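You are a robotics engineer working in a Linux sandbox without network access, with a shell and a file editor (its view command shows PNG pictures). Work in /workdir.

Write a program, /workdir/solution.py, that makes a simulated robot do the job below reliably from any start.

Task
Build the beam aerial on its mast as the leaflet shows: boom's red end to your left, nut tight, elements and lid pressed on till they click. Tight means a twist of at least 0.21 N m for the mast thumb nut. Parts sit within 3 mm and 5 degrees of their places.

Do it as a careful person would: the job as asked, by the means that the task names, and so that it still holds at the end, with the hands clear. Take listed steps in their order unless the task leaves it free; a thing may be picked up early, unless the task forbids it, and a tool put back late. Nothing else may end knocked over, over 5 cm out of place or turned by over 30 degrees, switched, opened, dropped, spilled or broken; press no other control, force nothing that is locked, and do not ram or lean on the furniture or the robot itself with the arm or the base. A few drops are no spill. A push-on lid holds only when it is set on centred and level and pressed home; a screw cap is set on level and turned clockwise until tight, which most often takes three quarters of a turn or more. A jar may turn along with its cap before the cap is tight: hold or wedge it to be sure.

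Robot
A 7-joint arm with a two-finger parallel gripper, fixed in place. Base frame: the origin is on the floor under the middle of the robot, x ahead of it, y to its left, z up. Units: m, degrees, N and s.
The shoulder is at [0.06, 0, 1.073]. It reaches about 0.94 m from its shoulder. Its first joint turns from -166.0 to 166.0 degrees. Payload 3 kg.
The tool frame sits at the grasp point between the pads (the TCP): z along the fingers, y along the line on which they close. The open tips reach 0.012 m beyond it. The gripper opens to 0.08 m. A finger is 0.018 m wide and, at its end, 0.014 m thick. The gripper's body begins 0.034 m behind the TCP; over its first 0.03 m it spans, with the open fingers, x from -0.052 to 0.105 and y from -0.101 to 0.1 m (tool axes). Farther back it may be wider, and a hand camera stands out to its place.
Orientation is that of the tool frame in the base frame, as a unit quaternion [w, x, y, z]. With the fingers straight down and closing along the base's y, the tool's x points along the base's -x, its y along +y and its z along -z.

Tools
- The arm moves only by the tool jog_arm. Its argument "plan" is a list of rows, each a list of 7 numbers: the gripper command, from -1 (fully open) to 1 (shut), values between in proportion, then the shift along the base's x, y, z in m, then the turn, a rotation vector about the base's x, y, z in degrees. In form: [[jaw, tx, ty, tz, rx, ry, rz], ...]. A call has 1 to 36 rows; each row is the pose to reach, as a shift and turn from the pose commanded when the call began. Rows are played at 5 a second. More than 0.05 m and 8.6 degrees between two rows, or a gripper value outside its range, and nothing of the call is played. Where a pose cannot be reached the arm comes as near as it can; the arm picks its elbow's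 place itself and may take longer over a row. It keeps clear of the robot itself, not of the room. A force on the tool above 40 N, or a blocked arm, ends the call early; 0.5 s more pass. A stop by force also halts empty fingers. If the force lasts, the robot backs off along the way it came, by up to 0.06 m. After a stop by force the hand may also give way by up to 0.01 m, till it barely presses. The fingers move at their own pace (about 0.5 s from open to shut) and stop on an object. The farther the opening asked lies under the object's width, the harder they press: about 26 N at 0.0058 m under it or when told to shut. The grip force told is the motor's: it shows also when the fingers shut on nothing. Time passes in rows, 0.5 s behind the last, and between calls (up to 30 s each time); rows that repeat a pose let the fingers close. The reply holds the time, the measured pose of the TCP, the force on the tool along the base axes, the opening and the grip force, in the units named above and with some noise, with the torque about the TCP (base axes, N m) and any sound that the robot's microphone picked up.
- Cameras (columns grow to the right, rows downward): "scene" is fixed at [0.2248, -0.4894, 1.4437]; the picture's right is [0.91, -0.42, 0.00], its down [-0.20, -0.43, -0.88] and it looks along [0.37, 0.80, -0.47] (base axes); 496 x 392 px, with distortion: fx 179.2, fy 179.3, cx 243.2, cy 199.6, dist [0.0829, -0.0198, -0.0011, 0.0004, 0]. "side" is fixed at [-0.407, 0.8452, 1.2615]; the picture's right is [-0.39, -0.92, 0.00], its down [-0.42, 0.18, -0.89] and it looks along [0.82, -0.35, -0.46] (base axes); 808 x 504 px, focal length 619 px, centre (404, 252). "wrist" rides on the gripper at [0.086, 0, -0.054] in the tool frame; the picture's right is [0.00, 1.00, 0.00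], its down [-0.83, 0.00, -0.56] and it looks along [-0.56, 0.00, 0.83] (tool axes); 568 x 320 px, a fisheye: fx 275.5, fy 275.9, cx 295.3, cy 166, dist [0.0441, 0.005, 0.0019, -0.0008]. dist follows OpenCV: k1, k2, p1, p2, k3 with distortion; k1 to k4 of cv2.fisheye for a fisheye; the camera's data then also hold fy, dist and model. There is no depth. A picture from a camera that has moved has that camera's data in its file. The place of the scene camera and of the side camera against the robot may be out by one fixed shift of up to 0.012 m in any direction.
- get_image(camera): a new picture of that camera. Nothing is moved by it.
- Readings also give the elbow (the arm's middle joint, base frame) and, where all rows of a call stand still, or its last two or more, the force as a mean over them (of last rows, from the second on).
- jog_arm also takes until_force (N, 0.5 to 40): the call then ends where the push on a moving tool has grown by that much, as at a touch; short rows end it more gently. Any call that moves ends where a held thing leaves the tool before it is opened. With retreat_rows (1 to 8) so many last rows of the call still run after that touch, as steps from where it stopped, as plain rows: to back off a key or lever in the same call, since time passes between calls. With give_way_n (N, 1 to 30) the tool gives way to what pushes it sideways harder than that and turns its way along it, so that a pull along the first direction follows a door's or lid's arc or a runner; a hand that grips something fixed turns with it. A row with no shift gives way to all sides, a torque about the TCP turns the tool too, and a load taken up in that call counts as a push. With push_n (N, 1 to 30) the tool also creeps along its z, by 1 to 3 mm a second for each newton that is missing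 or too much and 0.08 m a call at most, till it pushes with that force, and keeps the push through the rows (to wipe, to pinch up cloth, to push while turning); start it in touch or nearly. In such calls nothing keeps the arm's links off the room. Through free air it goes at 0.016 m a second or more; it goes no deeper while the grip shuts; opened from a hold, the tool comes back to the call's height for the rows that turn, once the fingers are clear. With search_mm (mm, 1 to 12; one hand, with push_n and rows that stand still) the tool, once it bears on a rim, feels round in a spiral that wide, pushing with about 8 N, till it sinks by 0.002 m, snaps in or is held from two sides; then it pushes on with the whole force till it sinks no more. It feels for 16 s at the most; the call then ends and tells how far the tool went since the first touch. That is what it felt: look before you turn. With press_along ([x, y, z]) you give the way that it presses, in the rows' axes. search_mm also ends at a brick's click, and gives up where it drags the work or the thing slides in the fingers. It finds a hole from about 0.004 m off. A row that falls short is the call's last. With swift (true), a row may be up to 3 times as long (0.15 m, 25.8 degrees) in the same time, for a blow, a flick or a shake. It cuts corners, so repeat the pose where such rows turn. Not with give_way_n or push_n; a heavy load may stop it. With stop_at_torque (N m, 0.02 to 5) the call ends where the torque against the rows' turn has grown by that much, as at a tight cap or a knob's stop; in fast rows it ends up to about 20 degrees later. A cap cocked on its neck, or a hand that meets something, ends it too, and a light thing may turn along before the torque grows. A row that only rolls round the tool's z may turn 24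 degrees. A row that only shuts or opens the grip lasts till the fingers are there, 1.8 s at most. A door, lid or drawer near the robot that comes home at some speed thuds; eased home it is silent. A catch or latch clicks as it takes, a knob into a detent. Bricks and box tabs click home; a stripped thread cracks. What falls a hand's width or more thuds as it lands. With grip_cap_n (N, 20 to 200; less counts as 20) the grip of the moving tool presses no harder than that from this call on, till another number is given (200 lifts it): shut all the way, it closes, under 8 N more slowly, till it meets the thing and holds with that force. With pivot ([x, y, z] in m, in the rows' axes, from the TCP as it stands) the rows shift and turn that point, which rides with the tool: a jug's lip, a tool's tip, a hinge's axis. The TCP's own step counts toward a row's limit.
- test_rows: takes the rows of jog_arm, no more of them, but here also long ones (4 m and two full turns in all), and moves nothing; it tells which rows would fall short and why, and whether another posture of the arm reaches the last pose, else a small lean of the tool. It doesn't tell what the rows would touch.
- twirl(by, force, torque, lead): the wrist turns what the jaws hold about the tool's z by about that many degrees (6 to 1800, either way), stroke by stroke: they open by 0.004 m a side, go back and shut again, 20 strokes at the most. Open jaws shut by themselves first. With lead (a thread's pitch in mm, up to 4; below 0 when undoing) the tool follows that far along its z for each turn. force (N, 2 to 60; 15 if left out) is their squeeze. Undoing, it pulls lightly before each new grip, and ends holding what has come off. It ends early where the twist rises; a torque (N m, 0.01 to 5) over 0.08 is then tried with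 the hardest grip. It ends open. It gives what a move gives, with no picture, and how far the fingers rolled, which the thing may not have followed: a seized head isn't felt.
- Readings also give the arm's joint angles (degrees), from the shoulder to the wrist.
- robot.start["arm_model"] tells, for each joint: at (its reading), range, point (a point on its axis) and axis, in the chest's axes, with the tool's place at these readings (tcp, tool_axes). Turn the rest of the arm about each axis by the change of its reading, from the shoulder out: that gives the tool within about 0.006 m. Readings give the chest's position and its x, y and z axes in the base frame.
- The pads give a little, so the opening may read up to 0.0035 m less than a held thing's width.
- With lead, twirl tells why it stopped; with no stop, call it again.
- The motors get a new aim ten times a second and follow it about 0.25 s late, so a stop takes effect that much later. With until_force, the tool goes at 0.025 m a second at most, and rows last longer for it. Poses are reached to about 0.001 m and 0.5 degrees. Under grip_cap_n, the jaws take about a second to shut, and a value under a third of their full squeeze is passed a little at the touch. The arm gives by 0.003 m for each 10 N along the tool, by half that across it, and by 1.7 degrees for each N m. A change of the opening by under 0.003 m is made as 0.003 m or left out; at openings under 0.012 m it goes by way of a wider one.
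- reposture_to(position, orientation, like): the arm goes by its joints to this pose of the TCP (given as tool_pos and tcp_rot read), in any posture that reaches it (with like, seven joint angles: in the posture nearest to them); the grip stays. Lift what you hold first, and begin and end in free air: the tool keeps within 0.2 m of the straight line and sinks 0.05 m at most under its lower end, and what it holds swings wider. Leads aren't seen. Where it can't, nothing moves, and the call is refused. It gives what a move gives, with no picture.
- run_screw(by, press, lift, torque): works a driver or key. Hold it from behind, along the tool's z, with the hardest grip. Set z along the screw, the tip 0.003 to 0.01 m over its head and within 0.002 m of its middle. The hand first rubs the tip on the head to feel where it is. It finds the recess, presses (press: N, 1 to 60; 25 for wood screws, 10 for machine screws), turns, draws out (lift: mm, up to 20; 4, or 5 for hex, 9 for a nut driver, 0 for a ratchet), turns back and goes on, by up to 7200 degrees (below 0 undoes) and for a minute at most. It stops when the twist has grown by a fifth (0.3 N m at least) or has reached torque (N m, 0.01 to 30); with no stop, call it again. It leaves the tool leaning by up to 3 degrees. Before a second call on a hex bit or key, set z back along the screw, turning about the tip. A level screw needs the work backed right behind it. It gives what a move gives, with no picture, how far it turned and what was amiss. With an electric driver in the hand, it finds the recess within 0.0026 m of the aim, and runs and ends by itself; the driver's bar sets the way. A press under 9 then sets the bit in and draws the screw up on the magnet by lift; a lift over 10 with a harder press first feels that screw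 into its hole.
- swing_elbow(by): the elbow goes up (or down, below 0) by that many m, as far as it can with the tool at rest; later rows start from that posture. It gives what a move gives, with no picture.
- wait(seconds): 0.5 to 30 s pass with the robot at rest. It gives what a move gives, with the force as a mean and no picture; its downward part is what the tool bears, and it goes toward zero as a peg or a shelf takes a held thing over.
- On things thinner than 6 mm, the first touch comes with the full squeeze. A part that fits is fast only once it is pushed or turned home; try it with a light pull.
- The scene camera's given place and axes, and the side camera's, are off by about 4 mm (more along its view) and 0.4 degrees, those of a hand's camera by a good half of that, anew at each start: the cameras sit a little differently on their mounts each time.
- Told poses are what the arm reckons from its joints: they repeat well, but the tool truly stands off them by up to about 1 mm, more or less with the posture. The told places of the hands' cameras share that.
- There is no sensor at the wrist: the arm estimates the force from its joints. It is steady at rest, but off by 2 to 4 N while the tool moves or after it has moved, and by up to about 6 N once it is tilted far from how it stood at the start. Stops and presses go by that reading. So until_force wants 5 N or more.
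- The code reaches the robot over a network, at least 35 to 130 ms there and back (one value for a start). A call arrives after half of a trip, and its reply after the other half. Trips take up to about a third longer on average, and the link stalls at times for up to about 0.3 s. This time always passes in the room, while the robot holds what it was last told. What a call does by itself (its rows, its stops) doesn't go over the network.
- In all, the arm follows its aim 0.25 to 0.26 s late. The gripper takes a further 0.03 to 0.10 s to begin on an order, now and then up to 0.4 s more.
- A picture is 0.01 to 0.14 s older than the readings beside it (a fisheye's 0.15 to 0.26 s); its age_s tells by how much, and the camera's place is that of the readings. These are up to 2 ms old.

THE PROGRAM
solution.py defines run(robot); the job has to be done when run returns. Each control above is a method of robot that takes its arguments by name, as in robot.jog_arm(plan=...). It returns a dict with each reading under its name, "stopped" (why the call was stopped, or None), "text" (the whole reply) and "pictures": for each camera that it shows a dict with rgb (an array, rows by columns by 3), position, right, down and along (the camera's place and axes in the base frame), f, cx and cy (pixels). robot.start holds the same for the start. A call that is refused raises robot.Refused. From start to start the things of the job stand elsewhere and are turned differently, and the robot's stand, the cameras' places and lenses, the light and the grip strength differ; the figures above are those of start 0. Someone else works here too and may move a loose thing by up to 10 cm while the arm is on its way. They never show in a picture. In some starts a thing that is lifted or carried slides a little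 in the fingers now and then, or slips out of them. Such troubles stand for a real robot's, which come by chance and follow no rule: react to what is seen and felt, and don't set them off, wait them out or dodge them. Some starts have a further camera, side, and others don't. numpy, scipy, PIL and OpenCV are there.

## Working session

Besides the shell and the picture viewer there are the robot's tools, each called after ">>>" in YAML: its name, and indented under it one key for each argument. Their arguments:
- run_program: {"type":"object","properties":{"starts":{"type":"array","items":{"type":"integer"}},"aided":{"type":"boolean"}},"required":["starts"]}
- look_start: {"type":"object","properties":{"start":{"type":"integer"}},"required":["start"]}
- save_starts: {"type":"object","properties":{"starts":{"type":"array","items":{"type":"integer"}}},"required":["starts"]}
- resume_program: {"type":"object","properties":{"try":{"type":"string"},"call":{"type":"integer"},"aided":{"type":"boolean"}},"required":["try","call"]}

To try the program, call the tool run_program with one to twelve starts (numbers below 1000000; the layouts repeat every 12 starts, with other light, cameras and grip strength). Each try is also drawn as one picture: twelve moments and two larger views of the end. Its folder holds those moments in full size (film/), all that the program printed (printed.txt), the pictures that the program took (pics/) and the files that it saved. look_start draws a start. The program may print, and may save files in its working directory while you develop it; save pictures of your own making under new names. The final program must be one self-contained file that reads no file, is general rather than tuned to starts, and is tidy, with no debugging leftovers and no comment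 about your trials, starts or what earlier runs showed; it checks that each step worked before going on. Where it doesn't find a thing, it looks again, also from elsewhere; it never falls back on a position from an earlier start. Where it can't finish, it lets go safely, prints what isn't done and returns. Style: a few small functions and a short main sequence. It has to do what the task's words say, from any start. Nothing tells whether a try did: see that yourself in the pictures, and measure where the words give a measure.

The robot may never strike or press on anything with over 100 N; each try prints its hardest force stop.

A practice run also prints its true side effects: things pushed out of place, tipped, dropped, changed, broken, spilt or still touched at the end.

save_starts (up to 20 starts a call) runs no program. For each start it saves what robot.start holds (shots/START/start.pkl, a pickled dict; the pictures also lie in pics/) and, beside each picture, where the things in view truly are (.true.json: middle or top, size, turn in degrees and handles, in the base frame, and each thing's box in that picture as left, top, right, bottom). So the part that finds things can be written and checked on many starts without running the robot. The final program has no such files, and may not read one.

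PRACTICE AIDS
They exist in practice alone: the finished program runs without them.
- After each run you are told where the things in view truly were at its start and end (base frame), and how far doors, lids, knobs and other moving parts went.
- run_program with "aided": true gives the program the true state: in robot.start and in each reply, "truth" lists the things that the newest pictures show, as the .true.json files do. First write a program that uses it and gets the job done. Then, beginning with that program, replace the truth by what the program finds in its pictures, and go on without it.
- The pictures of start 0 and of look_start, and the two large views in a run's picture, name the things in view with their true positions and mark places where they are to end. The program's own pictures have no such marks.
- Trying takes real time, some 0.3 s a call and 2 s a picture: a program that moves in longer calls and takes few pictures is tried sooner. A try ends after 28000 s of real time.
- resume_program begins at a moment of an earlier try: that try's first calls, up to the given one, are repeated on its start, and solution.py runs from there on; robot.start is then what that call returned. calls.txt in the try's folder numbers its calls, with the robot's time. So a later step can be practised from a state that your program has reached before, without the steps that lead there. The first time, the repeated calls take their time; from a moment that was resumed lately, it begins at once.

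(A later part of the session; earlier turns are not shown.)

```bash
cd /workdir; ls -la . src runs v | head -120
```

```text
.:
total 44
drwxr-xr-x  8 agent agent 4096 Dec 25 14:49 .
drwxr-xr-x 22 root  root  4096 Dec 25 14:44 ..
drwxr-xr-x  2 agent agent 4096 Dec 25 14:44 pics
drwxr-xr-x  8 agent agent 4096 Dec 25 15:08 runs
drwxr-xr-x 34 agent agent 4096 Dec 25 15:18 shots
-rw-r--r--  1 agent agent 5779 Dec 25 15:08 solution.py
drwxr-xr-x  2 agent agent 4096 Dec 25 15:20 src
drwxr-xr-x  3 agent agent 4096 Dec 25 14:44 start0
drwxr-xr-x  2 agent agent 4096 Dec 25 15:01 v

runs:
total 32
drwxr-xr-x 8 agent agent 4096 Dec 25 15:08 .
drwxr-xr-x 8 agent agent 4096 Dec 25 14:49 ..
drwxr-xr-x 3 agent agent 4096 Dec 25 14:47 002_start10
drwxr-xr-x 4 agent agent 4096 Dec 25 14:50 003_start0
drwxr-xr-x 4 agent agent 4096 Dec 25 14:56 004_start6
drwxr-xr-x 4 agent agent 4096 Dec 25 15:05 005_start6
drwxr-xr-x 4 agent agent 4096 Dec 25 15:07 006_start6
drwxr-xr-x 4 agent agent 4096 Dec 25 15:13 007_start6

src:
total 48
drwxr-xr-x 2 agent agent 4096 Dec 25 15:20 .
drwxr-xr-x 8 agent agent 4096 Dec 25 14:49 ..
-rw-r--r-- 1 agent agent 8240 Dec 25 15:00 10_geometry.py
-rw-r--r-- 1 agent agent 3894 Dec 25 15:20 20_pictures.py
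-rw-r--r-- 1 agent agent 1440 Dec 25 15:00 dimmodels.py
-rw-r--r-- 1 agent agent 1748 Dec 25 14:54 exp_base.py
-rw-r--r-- 1 agent agent 4765 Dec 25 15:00 fitdims.py
-rw-r--r-- 1 agent agent 1888 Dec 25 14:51 geo.py
-rw-r--r-- 1 agent agent  602 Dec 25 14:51 sheet.py

v:
total 20436
drwxr-xr-x 2 agent agent    4096 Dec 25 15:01 .
drwxr-xr-x 8 agent agent    4096 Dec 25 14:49 ..
-rw-r--r-- 1 agent agent 2696221 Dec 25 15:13 a.png
-rw-r--r-- 1 agent agent 2040854 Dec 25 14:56 b.png
-rw-r--r-- 1 agent agent 2079382 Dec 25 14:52 c.png
-rw-r--r-- 1 agent agent    2552 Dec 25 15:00 fit6.pkl
-rw-r--r-- 1 agent agent     557 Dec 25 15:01 mast6.pkl
-rw-r--r-- 1 agent agent 3529046 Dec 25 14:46 scene.png
-rw-r--r-- 1 agent agent 3691713 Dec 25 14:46 side0.png
-rw-r--r-- 1 agent agent 3629037 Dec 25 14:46 side1.png
-rw-r--r-- 1 agent agent 3229769 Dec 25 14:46 wrist.png
```

```bash
cd /workdir; cat src/10_geometry.py src/20_pictures.py
```

```text
"""Build the beam aerial on its mast: boom, thumb nut, eight elements, dipole lid.

Every thing is a small model of boxes and cylinders. The models are fitted to the
edges in the hand camera's pictures, and the same models serve to plan grips and
moves that keep clear of everything else.
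"""
import itertools
from dataclasses import dataclass

import cv2
import numpy as np
from scipy.spatial.transform import Rotation

MM = 0.001
TABLE = 0.74
UP = np.array([0.0, 0.0, 1.0])


class Trouble(Exception):
    """A step did not go as planned."""


# ---------------------------------------------------------------- poses

def pose(place=(0, 0, 0), axes=np.eye(3)):
    result = np.eye(4)
    result[:3, :3], result[:3, 3] = axes, place
    return result


def shift(x=0.0, y=0.0, z=0.0):
    return pose((x, y, z))


def turn(axis, degrees):
    i, j = {'x': (1, 2), 'y': (2, 0), 'z': (0, 1)}[axis]
    result = np.eye(4)
    result[i, i] = result[j, j] = np.cos(np.radians(degrees))
    result[j, i] = np.sin(np.radians(degrees))
    result[i, j] = -result[j, i]
    return result


def inverse(frame):
    return pose(-frame[:3, 3] @ frame[:3, :3], frame[:3, :3].T)


def apply(frame, points):
    return np.asarray(points) @ frame[:3, :3].T + frame[:3, 3]


def twist(step):
    """The pose for a shift and a rotation vector (radians)."""
    return pose(step[:3], Rotation.from_rotvec(step[3:]).as_matrix())


def unit(vectors):
    return vectors / (np.linalg.norm(vectors, axis=-1, keepdims=True) + 1e-12)


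def wrap(degrees):
    return (degrees + 180) % 360 - 180


def heading(vector):
    return np.degrees(np.arctan2(vector[1], vector[0]))


def gap(a, b):
    """Distance (m) and angle (degrees) between two poses."""
    cosine = (np.trace(a[:3, :3].T @ b[:3, :3]) - 1) / 2
    return np.linalg.norm(a[:3, 3] - b[:3, 3]), np.degrees(np.arccos(np.clip(cosine, -1, 1)))


# ---------------------------------------------------------------- shapes

@dataclass
class Solid:
    """A box, or a cylinder along its own z. Unless drawn, its edges are not looked for."""
    is_round: bool
    frame: np.ndarray
    half: np.ndarray
    paint: str
    drawn: bool = True


def box(x, y, z, paint, frame=np.eye(4), drawn=True):
    """A box from its extents in mm; a single number stands for plus and minus that much."""
    ends = np.array([(-e, e) if np.isscalar(e) else sorted(e) for e in (x, y, z)]) * MM
    return Solid(False, frame @ pose(ends.mean(1)), (ends[:, 1] - ends[:, 0]) / 2, paint, drawn)


def bar(start, end, radius, paint, drawn=True):
    """A cylinder between two points, in mm."""
    start, end = np.array(start) * MM, np.array(end) * MM
    z = unit(end - start)
    x = unit(np.cross(z, np.eye(3)[np.argmin(abs(z))]))
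    half = np.array([radius * MM, radius * MM, np.linalg.norm(end - start) / 2])
    return Solid(True, pose((start + end) / 2, np.array([x, np.cross(z, x), z]).T), half, paint, drawn)


def post(radius, low, high, paint, x=0, y=0, drawn=True):
    return bar((x, y, low), (x, y, high), radius, paint, drawn)


def spread(half, step):
    """Evenly spaced numbers within plus and minus half, ends included."""
    return np.linspace(-half, half, int(np.ceil(2 * half / step)) + 1)


class Shape:
    def __init__(self, solids, step=2 * MM):
        self.solids, self.step = solids, step
        self.is_round = np.array([s.is_round for s in solids])
        self.axes = np.array([s.frame[:3, :3] for s in solids])
        self.centres = np.array([s.frame[:3, 3] for s in solids])
        self.half = np.array([s.half for s in solids])
        self.skin = np.vstack([apply(s.frame, self._skin(s, 2 * step)) for s in solids])
        self.middle = (self.skin.min(0) + self.skin.max(0)) / 2
        self.radius = np.linalg.norm(self.skin - self.middle, axis=1).max()
        edges = [(apply(s.frame, at), *(v @ s.frame[:3, :3].T for v in vectors), np.full(len(at), i))
                 for i, s in enumerate(solids) if s.drawn for at, *vectors in self._edges(s, step)]
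        self.edges = [np.concatenate(column) for column in zip(*edges)]

    @staticmethod
    def _skin(solid, step):
        """Points on the surface."""
        x, y, z = (spread(h, step) for h in solid.half)
        grid = np.stack(np.meshgrid(x, y, z), -1).reshape(-1, 3)
        grid = grid[(abs(grid) > solid.half - 1e-9).any(1)]
        if solid.is_round:
            grid[:, :2] = unit(grid[:, :2]) * abs(grid[:, :2]).max(1, keepdims=True)
        return grid

    @staticmethod
    def _edges(solid, step):
        """Points on the sharp edges, with the edge's direction and the normals of its two faces."""
        eye = np.eye(3)
        if solid.is_round:
            angles = np.linspace(0, 2 * np.pi, max(8, int(2 * np.pi * solid.half[0] / step)), endpoint=False)
            out = np.stack([np.cos(angles), np.sin(angles), 0 * angles], 1)
            for side in (-1, 1):
                cap = 0 * out + side * eye[2]
                yield out * solid.half[0] + cap * solid.half[2], np.cross(eye[2], out), cap, out
            return
        for k, a, b in itertools.product(range(3), (-1, 1), (-1, 1)):
            along = spread(solid.half[k], step)
            along = (along[1:, None] + along[:-1, None]) / 2 * eye[k]
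            first, second = 0 * along + a * eye[k - 1], 0 * along + b * eye[k - 2]
            yield along + (first + second) * solid.half, 0 * along + eye[k], first, second

    def local(self, points):
        return np.matmul(points[None] - self.centres[:, None], self.axes)

    def distance(self, points):
        """Signed distance of each point from the shape."""
        local = self.local(points)
        local[self.is_round, :, 0] = np.hypot(local[self.is_round, :, 0], local[self.is_round, :, 1])
        local[self.is_round, :, 1] = 0
        over = abs(local) - self.half[:, None]
        return (np.linalg.norm(np.maximum(over, 0), axis=2) + np.minimum(over.max(2), 0)).min(0)

    def hides(self, eye, points, grow):
        """Whether the shape, grown by that much, stands between the eye and each point."""
        start = self.local(eye[None])
        ray = self.local(points) - start + 1e-12
        half = np.maximum(self.half + grow, 1e-5)[:, None]
        one, other = (-half - start) / ray, (half - start) / ray
        enter, leave = np.minimum(one, other).max(2), np.maximum(one, other).min(2)
        a, b = (ray[..., :2] ** 2).sum(2), (ray[..., :2] * start[..., :2]).sum(2)
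        square = b * b - a * ((start[..., :2] ** 2).sum(2) - half[..., 0] ** 2)
        root = np.sqrt(np.maximum(square, 0))
        enter = np.where(self.is_round[:, None], np.maximum(enter, (-b - root) / a), enter)
        leave = np.where(self.is_round[:, None], np.minimum(leave, (-b + root) / a), leave)
        return (np.maximum(enter, 0) < np.minimum(leave, 1)).any(0)

    def outline(self, eye):
        """The edges seen from the eye: points, directions, outward normals, solids, and whether each is a crease."""
        at, along, first, second, owner = self.edges
        faces = [((eye - at) * normal).sum(1) > 0 for normal in (first, second)]
        rows = [(at, along, first + second, owner, faces[0] & faces[1], faces[0] | faces[1])]
        for i in np.flatnonzero([s.is_round and s.drawn for s in self.solids]):
            radius, _, half = self.half[i]
            seen_from = (eye - self.centres[i]) @ self.axes[i]
            reach = np.hypot(*seen_from[:2])
            z = spread(half, self.step)
            z = (z[1:, None] + z[:-1, None]) / 2 * self.axes[i][:, 2]
            for side in (-1, 1) if reach > radius else ():
                angle = np.arctan2(seen_from[1], seen_from[0]) + side * np.arccos(radius / reach)
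                out = self.axes[i] @ (np.cos(angle), np.sin(angle), 0)
                rows.append((self.centres[i] + z + radius * out, 0 * z + self.axes[i][:, 2], 0 * z + out,
                             np.full(len(z), i), np.zeros(len(z), bool), np.ones(len(z), bool)))
        *columns, facing = (np.concatenate(column) for column in zip(*rows))
        columns = [column[facing] for column in columns]
        free = ~self.hides(eye, columns[0] + 0.1 * MM * columns[2], -0.02 * MM)
        return [column[free] for column in columns]


# ---------------------------------------------------------------- pictures

class View:
    """One picture with its camera. A hand camera's place is corrected by its mount."""

    def __init__(self, picture):
        self.told = pose(picture['position'], np.array([picture[k] for k in ('right', 'down', 'along')]).T)
        self.frame = self.told
        self.focal = np.array([picture['f'], picture.get('fy', picture['f'])])
        self.centre = np.array([picture['cx'], picture['cy']])
        self.is_fisheye = picture.get('model') == 'fisheye'
        self.bend = np.array(picture.get('dist', (0, 0)))[:4 if self.is_fisheye else 2]
        self.rgb = picture['rgb'].astype(np.float32)
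        logs = np.log(cv2.GaussianBlur(self.rgb, (0, 0), 0.7) + 8)
        self.tones = np.dstack([logs[..., 0] - logs[..., 1], logs[..., 2] - logs[..., 1], logs.mean(2)])

    @property
    def eye(self):
        return self.frame[:3, 3]

    def project(self, points):
        local = (points - self.eye) @ self.frame[:3, :3]
        aside = np.linalg.norm(local[..., :2], axis=-1, keepdims=True) + 1e-12
        angle = np.arctan2(aside, local[..., 2:])
        radius = angle if self.is_fisheye else np.tan(np.minimum(angle, 1.1))
        bent = radius * (1 + sum(k * radius ** (2 * i + 2) for i, k in enumerate(self.bend)))
        return local[..., :2] / aside * bent * self.focal + self.centre

    def inside(self, pixels, border=6):
        size = np.array(self.rgb.shape[1::-1])
        in_circle = np.linalg.norm(pixels - self.centre, axis=-1) < 1.1 * self.focal[0]
        return ((pixels >= border) & (pixels < size - border)).all(-1) & (in_circle | (not self.is_fisheye))


def sample(image, pixels):
    """The image's values at a table of pixels (rows by columns by 2)."""
    return cv2.remap(image, pixels.astype(np.float32), None, cv2.INTER_LINEAR, borderMode=cv2.BORDER_REPLICATE)


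def grid(xs, ys, z):
    x, y = np.meshgrid(xs, ys)
    return np.stack([x, y, 0 * x + z], -1)


# The mats: colour as log(red/green) and log(blue/green), and the middle of the strip that is looked at.
MATS = {'green': ((-0.39, -0.13), -0.53), 'tan': ((0.05, -0.22), 0.0), 'blue': ((-0.38, 0.24), 0.53)}
MAT_WIDTH, BENCH_FRONT = 0.53, -0.31


def locate_bench(views):
    """The bench's frame from its three mats: x to the right, y to the back, origin amid the tan mat.

    Also tells how clearly the worst of the three showed, from 0 to 1.
    """
    cell, count = 0.01, 261
    span = (np.arange(count) - count // 2) * cell
    points = grid(span, span, TABLE)
    maps, weights = 0.0, 1e-3
    for view in views:
        pixels = view.project(points)
        tones = sample(view.tones, pixels)
        weight = view.inside(pixels)[..., None] * view.focal[0] / 200 / ((points - view.eye) ** 2).sum(2, keepdims=True)
        like = np.dstack([np.exp(-((tones[..., :2] - colour) ** 2).sum(2) / 0.03) for colour, _ in MATS.values()])
        maps, weights = maps + weight * like * (tones[..., 2:] > 4.4), weights + weight
    maps = (maps / weights).astype(np.float32)
    best = (-np.inf,)
    for yaw in range(-180, 180, 2):
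        level = grid(span, span, 0)
        turned = sample(maps, apply(turn('z', yaw), level)[..., :2] / cell + count // 2)
        strips = cv2.blur(turned, (round(MAT_WIDTH / cell), 25))

        def strip(mat, x, y):
            return np.roll(strips[..., mat], (-round(y / cell), -round(x / cell)), (0, 1))

        own = [strip(i, x, BENCH_FRONT + 0.125) for i, (_, x) in enumerate(MATS.values())]
        beyond = [strip(i, x, BENCH_FRONT - 0.125) for i, (_, x) in enumerate(MATS.values())]
        score = sum(own) + own[1] - sum(beyond)
        spot = np.unravel_index(score.argmax(), score.shape)
        if score[spot] > best[0]:
            best = score[spot], turn('z', yaw) @ shift(*level[spot][:2], TABLE), min(o[spot] for o in own)
    return best[1:]
```

```bash
cd /workdir; cat src/fitdims.py src/dimmodels.py src/geo.py src/sheet.py src/exp_base.py
```

```text
# offline: joint fit of camera mount, poses and dimensions
import sys; sys.path.insert(0,'/workdir/src')
exec(open('/workdir/src/10_geometry.py').read())
from geo import Cam, qR, pickle, truth
from sheet import sheet
class V(Cam):
    def __init__(s,r,l,cam='wrist'):
        Cam.__init__(s,r['pictures'][cam]); s.told=pose(s.pos,s.R); s.img=s.rgb.astype(np.float32)
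        s.tool=pose(l['tool_pos'],qR(l['tcp_rot'])); s.width=l['width']
    def mount(s,M):
        F=s.told@M; s.pos=F[:3,3]; s.R=F[:3,:3]
def fingers(w):
    h=w*500
    return Shape([b for s in(-1,1) for b in(box(10,(s*h,s*(h+16)),(-9,13),'x'),box(12,(s*(h+6),s*(h+28)),(-40,-5),'x'))],.01)
def match(v,shape,T,W):
    eye=apply(inverse(T),v.pos)
    at,al,out,own,crease=shape.outline(eye)
    P=apply(T,at); uv=v.proj(P)
    It=inverse(v.tool)
    ok=(uv[:,0]>8)&(uv[:,0]<560)&(uv[:,1]>8)&(uv[:,1]<312)&~fingers(round(v.width,3)).hides(apply(It,v.pos),apply(It,P),.001)
    at,al,out,own,crease,P,uv=[a[ok] for a in(at,al,out,own,crease,P,uv)]
    if len(P)<5: return None
    J=np.stack([(v.proj(P+e*1e-5)-uv)/1e-5 for e in np.eye(3)],2)
    t=unit(np.einsum('nij,nj->ni',J,al@T[:3,:3].T)); n=t[:,::-1]*(1,-1)
    n*=np.sign((n*np.einsum('nij,nj->ni',J,out@T[:3,:3].T)).sum(1)+1e-9)[:,None]
    s=np.arange(-W-1.5,W+1.6,.5)
    prof=0
    for k in(-1,0,1):
        m=(uv[:,None]+s[None,:,None]*n[:,None]+k*t[:,None]).astype(np.float32)
        prof=prof+cv2.remap(v.img,m[...,0],m[...,1],cv2.INTER_LINEAR)/3
    g=np.linalg.norm(prof[:,4:]-prof[:,:-4],axis=2)/(prof[:,2:-2].mean(2)+40); s=s[2:-2]
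    pk=(g[:,1:-1]>=g[:,2:])&(g[:,1:-1]>g[:,:-2])
    sc=np.minimum(g[:,1:-1],.3+.1*g[:,1:-1])*pk*np.exp(-.5*(s[1:-1]/(W*.6))**2); j=sc.argmax(1)+1; i=np.arange(len(j))
    a,b,c=g[i,j-1],g[i,j],g[i,j+1]; off=s[j]+.5*np.clip(.5*(a-c)/(a-2*b+c-1e-9),-1,1)
    w=np.clip((b-.05)/.25,0,1)*(sc.max(1)>0)*np.where(crease,.4,1)
    G=np.einsum('ni,nij->nj',n,J)
    loc=np.einsum('nj,njk->nk',at-shape.centres[own],shape.axes[own])/shape.half[own]
    return dict(P=P,uv=uv,n=n,off=off,w=w,G=G,own=own,loc=loc)
def solve(views,objs,M,iters=(5,4,3,3,2,2,1.5,1.5),free_mount=True,verbose=True):
    # objs: list of dict(build,dims(dict),free(list),T,dof,views)
    for W in iters:
        for v in views: v.mount(M)
        nx=6; idx=[]; dimidx={}
        for o in objs:
            idx.append(nx); nx+=6
            for k in o['free']:
                if (id(o['dims']),k) not in dimidx: dimidx[id(o['dims']),k]=nx; nx+=1
        H=np.zeros((nx,nx)); b=np.zeros(nx); stat=[]
        for o,i0 in zip(objs,idx):
            sh=o['build'](**o['dims']); alt={k:o['build'](**{**o['dims'],k:o['dims'][k]+.01}) for k in o['free']}
            for vi in o['views']:
                v=views[vi]; T=o['T'] if not o.get('intool') else v.tool@o['T']
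                m=match(v,sh,T,W)
                if m is None: continue
                J=np.zeros((len(m['w']),nx)); G,P=m['G'],m['P']
                J[:,i0:i0+3]=G; J[:,i0+3:i0+6]=np.cross(P-T[:3,3],G)
                J[:,:3]=-G@v.R; J[:,3:6]=-np.cross(P-v.pos,G)@v.R
                for k,s2 in alt.items():
                    P2=apply(T,s2.centres[m['own']]+np.einsum('njk,nk->nj',s2.axes[m['own']],m['loc']*s2.half[m['own']]))
                    J[:,dimidx[id(o['dims']),k]]=((P2-P)*G).sum(1)/.01
                w=m['w']/(1+(m['off']/(W*.35))**2)
                H+=J.T@(J*w[:,None]); b+=J.T@(w*m['off']); stat.append(((w*m['off']**2).sum(),w.sum()))
            for d in range(6): H[i0+d,i0+d]+=1e3 if d in o['dof'] else 1e16
        for d in range(6): H[d,d]+=(1e5 if d<3 else 1e4) if free_mount else 1e16
        H+=np.eye(nx)*.5
        x=np.linalg.solve(H,b); M=M@twist(x[:6])
        for o,i0 in zip(objs,idx):
            D=twist(x[i0:i0+6]); o['T']=pose(o['T'][:3,3]+D[:3,3],D[:3,:3]@o['T'][:3,:3])
        done=set()
        for o in objs:
            for k in o['free']:
                key=id(o['dims']),k
                if key not in done: o['dims'][k]+=x[dimidx[key]]; done.add(key)
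    st=np.sum(stat,0)
    if verbose: print('rms',np.sqrt(st[0]/st[1]).round(3),'mount',(M[:3,3]*1e3).round(2),Rotation.from_matrix(M[:3,:3]).as_rotvec(degrees=True).round(2))
    for v in views: v.mount(M)
    return M
def draw(v,items,centre=None,w=100,h=80,sc=3):
    c=np.array([284,160]) if centre is None else v.proj(centre)
    x0=int(np.clip(c[0]-w,0,568-2*w)); y0=int(np.clip(c[1]-h,0,320-2*h))
    im=cv2.resize(v.rgb[y0:y0+2*h,x0:x0+2*w,::-1],None,fx=sc,fy=sc,interpolation=cv2.INTER_CUBIC)
    im=(255*(im/255.)**.7).astype(np.uint8)
    for sh,T in items:
        at=sh.outline(apply(inverse(T),v.pos))[0]
        for q in (v.proj(apply(T,at))-(x0,y0)+.5)*sc-.5: cv2.circle(im,(int(round(q[0])),int(round(q[1]))),1,(255,0,255),-1)
    return im
from fitdims import *
def element(L,bx,by,top,leg,inner,lo,rz,rr,lx):
    return Shape([box(bx,by,(leg,top),'c')]+[box(lx,(s*inner,s*lo),(0,leg),'c') for s in(-1,1)]+[bar((0,-L,rz),(0,L,rz),rr,'b'),post(2.2,4,leg,'c',drawn=False)],.001)
ED=dict(L=50,bx=10,by=12.5,top=25,leg=11,inner=8,lo=12.5,rz=19,rr=2,lx=10)
def dipole(bx,by,top,leg,inner,lo,rz,rr,lx,cx,cy,ctop,rx,L,sy,sr):
    S=[box(bx,by,(leg,top),'c'),box(cx,cy,(top,ctop),'c')]+[box(lx,(s*inner,s*lo),(0,leg),'c') for s in(-1,1)]
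    S+=[bar((s*rx,-L,rz),(s*rx,L,rz),rr,'b') for s in(-1,1)]+[post(sr,ctop,ctop+1,'b',y=s*sy) for s in(-1,1)]
    return Shape(S,.001)
DD=dict(bx=16,by=19,top=25,leg=11,inner=8,lo=12.5,rz=19,rr=2,lx=10,cx=13.5,cy=16.5,ctop=32,rx=9,L=48,sy=8.5,sr=3)
def lid(bx,by,h): return Shape([box(bx,by,(0,h),'c')],.001)
def nut(r,h,hr): return Shape([post(r,0,h,'c'),post(hr,h-.1,h+.01,'c')],.001)
def boom(a,b,red,w,h,r,rc,**H):
    return Shape([box((a,b),w,(0,h),'c'),box((red,a),w+.3,(-.3,h+.3),'c')]+[post(r,h-.1,h+.01,'c',x=x) for x in H.values()]+[post(rc,h-.1,h+.01,'c')],.001)
BD=dict(a=-194,b=197,red=-203,w=7.5,h=15,r=2.5,rc=3.2,h0=-174,h1=-129,h2=-85,h3=-42,h4=40,h5=84,h6=129,h7=174)
def mast(R,t,r,z0,z1,z2,sx,sy,si,sr,top):
    return Shape([post(R,0,t,'c'),post(r,t,z0,'c'),box(sx,sy,(z0,z1),'c')]+[box(sx,(s*si,s*sy),(z1,z2),'c') for s in(-1,1)]+[post(sr,z1,top,'c')],.001)
MD=dict(R=37,t=5,r=10,z0=55,z1=65,z2=77,sx=18,sy=12,si=8,sr=3,top=95)
import numpy as np, cv2, pickle, json
from scipy.spatial.transform import Rotation as Rot
from scipy.optimize import least_squares
def qR(q): return Rot.from_quat([q[1],q[2],q[3],q[0]]).as_matrix()
def Rz(a): return Rot.from_euler('z',a,degrees=True).as_matrix()
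def Ry(a): return Rot.from_euler('y',a,degrees=True).as_matrix()
def Rx(a): return Rot.from_euler('x',a,degrees=True).as_matrix()
class Cam:
    def __init__(s,p):
        s.p=p; s.pos=np.array(p['position'],float); s.R=np.array([p['right'],p['down'],p['along']],float).T
        s.f=np.array([p['f'],p.get('fy',p['f'])]); s.c=np.array([p['cx'],p['cy']]); s.k=p.get('dist'); s.model=p.get('model'); s.rgb=p.get('rgb')
    def proj(s,P):
        q=(np.asarray(P,float)-s.pos)@s.R
        if s.model=='fisheye':
            r=np.hypot(q[...,0],q[...,1])+1e-12; t=np.arctan2(r,q[...,2]); k=s.k; t2=t*t
            return q[...,:2]*(t*(1+t2*(k[0]+t2*(k[1]+t2*(k[2]+t2*k[3]))))/r)[...,None]*s.f+s.c
        x=q[...,:2]/q[...,2:]
        if s.model=='radial':
            k=s.k; r2=(x*x).sum(-1,keepdims=True); x=x*(1+k[0]*r2+k[1]*r2*r2)
        return x*s.f+s.c
    def ray(s,uv):
        x=(np.asarray(uv,float)-s.c)/s.f
        if s.model=='fisheye':
            d=np.hypot(x[...,0],x[...,1])+1e-12; t=d.copy(); k=s.k
            for _ in range(8):
                t2=t*t; t=d/(1+t2*(k[0]+t2*(k[1]+t2*(k[2]+t2*k[3]))))
            q=np.concatenate([x*(np.sin(t)/d)[...,None],np.cos(t)[...,None]],-1)
        else:
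            q=np.concatenate([x,np.ones(x.shape[:-1]+(1,))],-1); q/=np.linalg.norm(q,axis=-1,keepdims=True)
        return q@s.R.T
    def onz(s,uv,z):
        d=s.ray(uv); return s.pos+d*((z-s.pos[2])/d[...,2])[...,None]
def truth(i):
    d={}
    for c in ('side','scene','wrist'):
        for t in json.load(open(f'/workdir/shots/{i}/pics/000_{c}.true.json'))['things']:
            d[t['name']]=t
    return d
import sys, cv2, numpy as np
def sheet(ims, out, cols=2, scale=1.0):
    ims=[cv2.imread(i) if isinstance(i,str) else i for i in ims]
    ims=[cv2.resize(i,None,fx=scale,fy=scale,interpolation=cv2.INTER_CUBIC) if scale!=1 else i for i in ims]
    h=max(i.shape[0] for i in ims); w=max(i.shape[1] for i in ims)
    rows=(len(ims)+cols-1)//cols
    S=np.zeros((rows*h,cols*w,3),np.uint8)
    for k,i in enumerate(ims): S[k//cols*h:k//cols*h+i.shape[0],k%cols*w:k%cols*w+i.shape[1]]=i
    cv2.imwrite(out,S)
if __name__=='__main__':
    sheet(sys.argv[4:],sys.argv[1],int(sys.argv[2]),float(sys.argv[3]))
import numpy as np, pickle, time, os
from scipy.spatial.transform import Rotation as Rot
def qR(q): return Rot.from_quat([q[1],q[2],q[3],q[0]]).as_matrix()
def Rz(a): return Rot.from_euler('z',a,degrees=True).as_matrix()
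def Ry(a): return Rot.from_euler('y',a,degrees=True).as_matrix()
DOWN=np.diag([-1.,1,-1])
def tool(yaw,tilt=0): return Rz(yaw)@DOWN@Ry(tilt)
class A:
    def __init__(s,robot):
        s.r=robot; s.last=robot.start; s.jaw=-1; s.log=[]
    def pose(s): return np.array(s.last['tool_pos']),qR(s.last['tcp_rot'])
    def go(s,p,R,step=.04,**k):
        p0,R0=s.pose(); d=np.array(p)-p0; w=Rot.from_matrix(R@R0.T).as_rotvec(degrees=True)
        n=min(36,int(max(1,np.ceil(np.linalg.norm(d)/step),np.ceil(np.linalg.norm(w)/8))))
        s.last=s.r.jog_arm(plan=[[s.jaw,*(d*i/n),*(w*i/n)] for i in range(1,n+1)],**k)
        p1,R1=s.pose()
        if np.linalg.norm(p1-p)>.002 or s.last['stopped']: print('go',s.last['t'],np.round((p1-p)*1e3,1),s.last['stopped'],s.last['joint angles'])
    def grip(s,w):
        s.jaw=float(np.clip(1-w/.04,-1,1)); s.last=s.r.jog_arm(plan=[[s.jaw,0,0,0,0,0,0]]*2)
    def pic(s,name,cam='wrist'):
        s.last=s.r.wait(seconds=0.5)
        r=s.r.get_image(camera=cam)
        s.log.append((name,cam,r,s.last))
        return r
    def view(s,name,target,yaw,dist,tilt):
        R=tool(yaw,tilt)
        along=R@np.array([-.5616,0,.8274])
        cam=np.array(target)-along*dist
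        s.go(cam-R@np.array([.086,0,-.054]),R); return s.pic(name)
    def up(s,z):
        p,R=s.pose(); s.go([p[0],p[1],z],R)
def things(r):
    T=r['truth']; T=T['things'] if isinstance(T,dict) else T
    return {t['name'].split()[0]:t for t in T if any(k in t['name'] for k in ('aerial','mast','element','lid'))}
```

```bash
cd /workdir; cat solution.py; cat shots/0/pics/000_scene.true.json | head -60; cat start0/pics/000_wrist.json
```

```text
import numpy as np; np.set_printoptions(suppress=True)
import pickle, time, os
from scipy.spatial.transform import Rotation as Rot
def qR(q): return Rot.from_quat([q[1],q[2],q[3],q[0]]).as_matrix()
def Rz(a): return Rot.from_euler('z',a,degrees=True).as_matrix()
def Ry(a): return Rot.from_euler('y',a,degrees=True).as_matrix()
DOWN=np.diag([-1.,1,-1])
def tool(yaw,tilt=0): return Rz(yaw)@DOWN@Ry(tilt)
class A:
    def __init__(s,robot):
        s.r=robot; s.last=robot.start; s.jaw=-1; s.log=[]
    def pose(s): return np.array(s.last['tool_pos']),qR(s.last['tcp_rot'])
    def go(s,p,R,step=.04,**k):
        p0,R0=s.pose(); d=np.array(p)-p0; w=Rot.from_matrix(R@R0.T).as_rotvec(degrees=True)
        n=min(36,int(max(1,np.ceil(np.linalg.norm(d)/step),np.ceil(np.linalg.norm(w)/8))))
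        s.last=s.r.jog_arm(plan=[[s.jaw,*(d*i/n),*(w*i/n)] for i in range(1,n+1)],**k)
        p1,R1=s.pose()
        if np.linalg.norm(p1-p)>.002 or s.last['stopped']: print('go',s.last['t'],np.round((p1-p)*1e3,1),s.last['stopped'],s.last['joint angles'])
    def grip(s,w):
        s.jaw=float(np.clip(1-w/.04,-1,1)); s.last=s.r.jog_arm(plan=[[s.jaw,0,0,0,0,0,0]]*2)
    def pic(s,name,cam='wrist'):
        s.last=s.r.wait(seconds=0.5)
        r=s.r.get_image(camera=cam)
        s.log.append((name,cam,r,s.last))
        return r
    def view(s,name,target,yaw,dist,tilt):
        R=tool(yaw,tilt)
        along=R@np.array([-.5616,0,.8274])
        cam=np.array(target)-along*dist
        s.go(cam-R@np.array([.086,0,-.054]),R); return s.pic(name)
    def up(s,z):
        p,R=s.pose(); s.go([p[0],p[1],z],R)
def things(r):
    T=r['truth']; T=T['things'] if isinstance(T,dict) else T
    return {t['name'].split()[0]:t for t in T if any(k in t['name'] for k in ('aerial','mast','element','lid'))}
def say(a,n):
    r=a.last; print(n,r['t'],np.round((np.array(r['tool_pos'])-[.6039,.3648,.74])@Rz(-45)*1e3,1),r['wrist_force'],r['wrist_torque'],r['width'],r['finger_force'],(r['stopped'] or '')[:90],{k:v for k,v in r.items() if not k.startswith('stop') and k not in ('mean force','t','tool_pos','wrist_force','wrist_torque','width','finger_force','stopped','text','truth','pictures','tcp_rot','joint angles','elbow','chest position','chest axes',"joints allow a turn about the tool's z of")})
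def fine(a,p,R):
    a.go(p,R); a.go(p,R)
def pick(a,p,R,w):
    a.up(.9); a.go([p[0],p[1],.9],R); a.grip(w); fine(a,p+[0,0,.02],R); a.go(p,R,step=.01); say(a,'at'); a.grip(0); say(a,'shut'); a.up(.88); say(a,'lifted')
def run(robot):
    a=A(robot); T=things(robot.start)
    m=np.array([.6039,.3648,.74]); u=np.array([.7071,-.7071,0]); v=np.array([.7071,.7071,0]); z=np.array([0,0,1.])
    a.go([.35,.3,1.0],tool(45))
    n=np.array(T['mast']['centre']); n[2]=.74
    pick(a,n+z*.015,tool(0),.045); n=m+.045*u-.15*v; a.go(n+z*.14,tool(45)); a.go(n+z*.03,tool(45)); a.go(n+z*.0155,tool(45),step=.01); a.grip(.04); a.up(.9)
    b=np.array([.398,.218,.74]); bu=Rz(-42.3)[:,0]
    pick(a,b+bu*(.003-.03)+z*.014,tool(-42.3+180),.03); r=a.pic('boom held')
    for k in range(3):
        if a.last['width']>.01: break
        B=things(r)['aerial']; print(B); b=np.array(B['centre']); b[2]=.74; bu=Rz(B['yaw'])[:,0]
        pick(a,b+bu*(.003-.03)+z*.014,tool(B['yaw']+180),.03); r=a.pic('boom held')
    R=tool(135); g=m-.03*u
    a.go(g+z*.14,R); fine(a,g+z*(.014+.09),R); a.pic('boom over'); a.pic('s','side'); say(a,'over')
    a.go(g+z*(.014+.057),R,step=.004,until_force=8); say(a,'down'); a.pic('boom down'); a.pic('s','side')
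    a.grip(.03); a.up(.9); a.pic('boom on')
    pick(a,n+z*.015,tool(45),.045); a.pic('nut held'); a.pic('s','side')
    R=tool(45); a.go(m+z*.14,R); fine(a,m+z*(.015+.09),R); a.pic('nut over'); say(a,'over')
    a.go(m+z*(.015+.074),R,step=.003,until_force=6); say(a,'down'); a.pic('nut down'); a.pic('s','side')
    for i in range(3):
        a.last=robot.twirl(by=1080,force=20,torque=.3,lead=1.0); say(a,'twirl'); a.pic('s','side')
        if a.last['stopped']: break
    a.grip(.045); a.up(.9); a.pic('nut on')
    for name,x,w,h in (('white',-.174,.034,.027),('black',-.128,.046,.025)):
        p=np.array(T[name]['centre']); p[2]=.74
        pick(a,p+z*h,tool(T[name]['yaw']+90),w); a.pic(name+' held')
        g=m+x*u; a.go(g+z*.14,R); fine(a,g+z*(h+.078),R); a.pic(name+' over'); say(a,'over')
        a.go(g+z*(h+.060),R,step=.003,until_force=6); say(a,'down'); a.pic('s','side')
        for k in range(10):
            a.last=robot.jog_arm(plan=[[1,0,0,-.0015,0,0,0]]*3); say(a,'push')
            if 'click' in a.last['text'] or a.last['wrist_force'][2]>30: break
        a.pic(name+' on'); a.pic('s','side')
        a.grip(w); a.up(.9)
    p=np.array(T['dipole']['centre']); p[2]=.74; h=.014
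    pick(a,p+z*h,tool(T['dipole']['yaw']+90+180),.046); a.pic('lid held')
    a.go(g+z*.15,R); fine(a,g+z*(h+.1),R); a.pic('lid over'); say(a,'over')
    a.go(g+z*(h+.085),R,step=.003,until_force=6); say(a,'down'); a.pic('s','side')
    for k in range(8):
        a.last=robot.jog_arm(plan=[[1,0,0,-.0015,0,0,0]]*3); say(a,'push')
        if 'click' in a.last['text'] or a.last['wrist_force'][2]>30: break
    a.pic('lid on'); a.grip(.046); a.up(.92); a.pic('s','side'); a.pic('end')
    p=np.array(T['orange']['centre']); ze=Rz(T['orange']['yaw'])[:,0]; rod=p+.0065*ze
    R=tool(T['orange']['yaw']+180,-33); p=rod-.0148*R[:,2]
    a.go([p[0],p[1],.92],R); a.grip(.04); fine(a,p-.03*R[:,2],R); a.go(p,R,step=.01); a.pic('corner'); a.grip(0); say(a,'shut'); a.pic('corner shut'); a.up(.82)
    R=tool(T['orange']['yaw']+180,52); p=np.array([.37,.25,.74+.0205])-.0148*R[:,2]
    a.go(p+z*.06,R); a.pic('rolled'); a.go(p,R,step=.01); say(a,'set'); a.pic('set'); a.pic('s','side'); a.grip(.04); a.up(.85); a.pic('stood')
    pickle.dump(a.log,open('log.pkl','wb'))
{"time_s": 0.0, "things": [{"name": "aerial boom", "centre": [0.25, 0.528, 0.747], "size": [0.401, 0.016, 0.015], "yaw": -45.0, "tilt": 0, "foot_top_z": [0.74, 0.755], "box": [153, 220, 208, 236]}, {"name": "mast thumb nut", "centre": [0.513, 0.441, 0.747], "size": [0.028, 0.027, 0.014], "yaw": -72.0, "tilt": 0, "foot_top_z": [0.74, 0.754]}, {"name": "white reflector element", "centre": [0.395, 0.514, 0.753], "size": [0.02, 0.124, 0.025], "yaw": -51.0, "tilt": 0, "foot_top_z": [0.74, 0.765], "box": [196, 216, 208, 227]}, {"name": "black dipole element", "centre": [0.266, 0.643, 0.757], "size": [0.032, 0.119, 0.034], "yaw": -42.0, "tilt": 0, "foot_top_z": [0.74, 0.774], "box": [173, 212, 185, 221]}, {"name": "red director element",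 "centre": [0.441, 0.353, 0.75], "size": [0.02, 0.106, 0.025], "yaw": 104.0, "tilt": 90, "foot_top_z": [0.74, 0.76], "box": [208, 231, 223, 238]}, {"name": "orange director element", "centre": [0.15, 0.743, 0.75], "size": [0.02, 0.103, 0.025], "yaw": -179.0, "tilt": 90, "foot_top_z": [0.74, 0.76], "box": [158, 211, 162, 218]}, {"name": "yellow director element", "centre": [0.341, 0.544, 0.753], "size": [0.02, 0.1, 0.025], "yaw": -58.0, "tilt": 0, "foot_top_z": [0.74, 0.765], "box": [187, 217, 199, 225]}, {"name": "green director element", "centre": [0.305, 0.778, 0.753], "size": [0.02, 0.097, 0.025], "yaw": -53.0, "tilt": 0, "foot_top_z": [0.74, 0.765], "box": [178, 203, 187, 209]}, {"name": "blue director element", "centre": [0.422, 0.63, 0.753], "size": [0.02, 0.094, 0.025], "yaw": -39.0, "tilt": 0, "foot_top_z": [0.74, 0.765], "box": [199, 208, 206, 216]}, {"name": "purple director element", "centre": [0.328, 0.619, 0.753], "size": [0.02, 0.091, 0.025], "yaw": -61.0, "tilt": 0, "foot_top_z": [0.74, 0.765], "box": [183, 213, 195, 219]}, {"name": "dipole lid", "centre": [0.231, 0.841, 0.746], "size": [0.032, 0.038, 0.012], "yaw": -154.0, "tilt": 0, "foot_top_z": [0.74, 0.752], "box": [168, 203, 174, 208]}, {"name": "swab tube", "centre": [0.544, 0.262, 0.783], "size": [0.029, 0.029, 0.086], "yaw": -35.0, "tilt": 0, "foot_top_z": [0.74, 0.826], "box": [236, 227, 241, 242]}, {"name": "flux jar", "centre": [0.605, 0.322, 0.764], "size": [0.051, 0.051, 0.048], "yaw": -35.0, "tilt": 0, "foot_top_z": [0.74, 0.788], "box": [239, 223, 248, 234]}]}{"position": [0.3223, 0.1253, 1.1456], "right": [-0.0009, 1.0, 0.0007], "down": [0.8274, 0.0004, 0.5616], "along": [0.5616, 0.001, -0.8274], "f": 275.5, "cx": 295.3, "cy": 166.0, "fy": 275.9, "dist": [0.0441, 0.005, 0.0019, -0.0008], "model":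 "fisheye", "age_s": 0.195}
```

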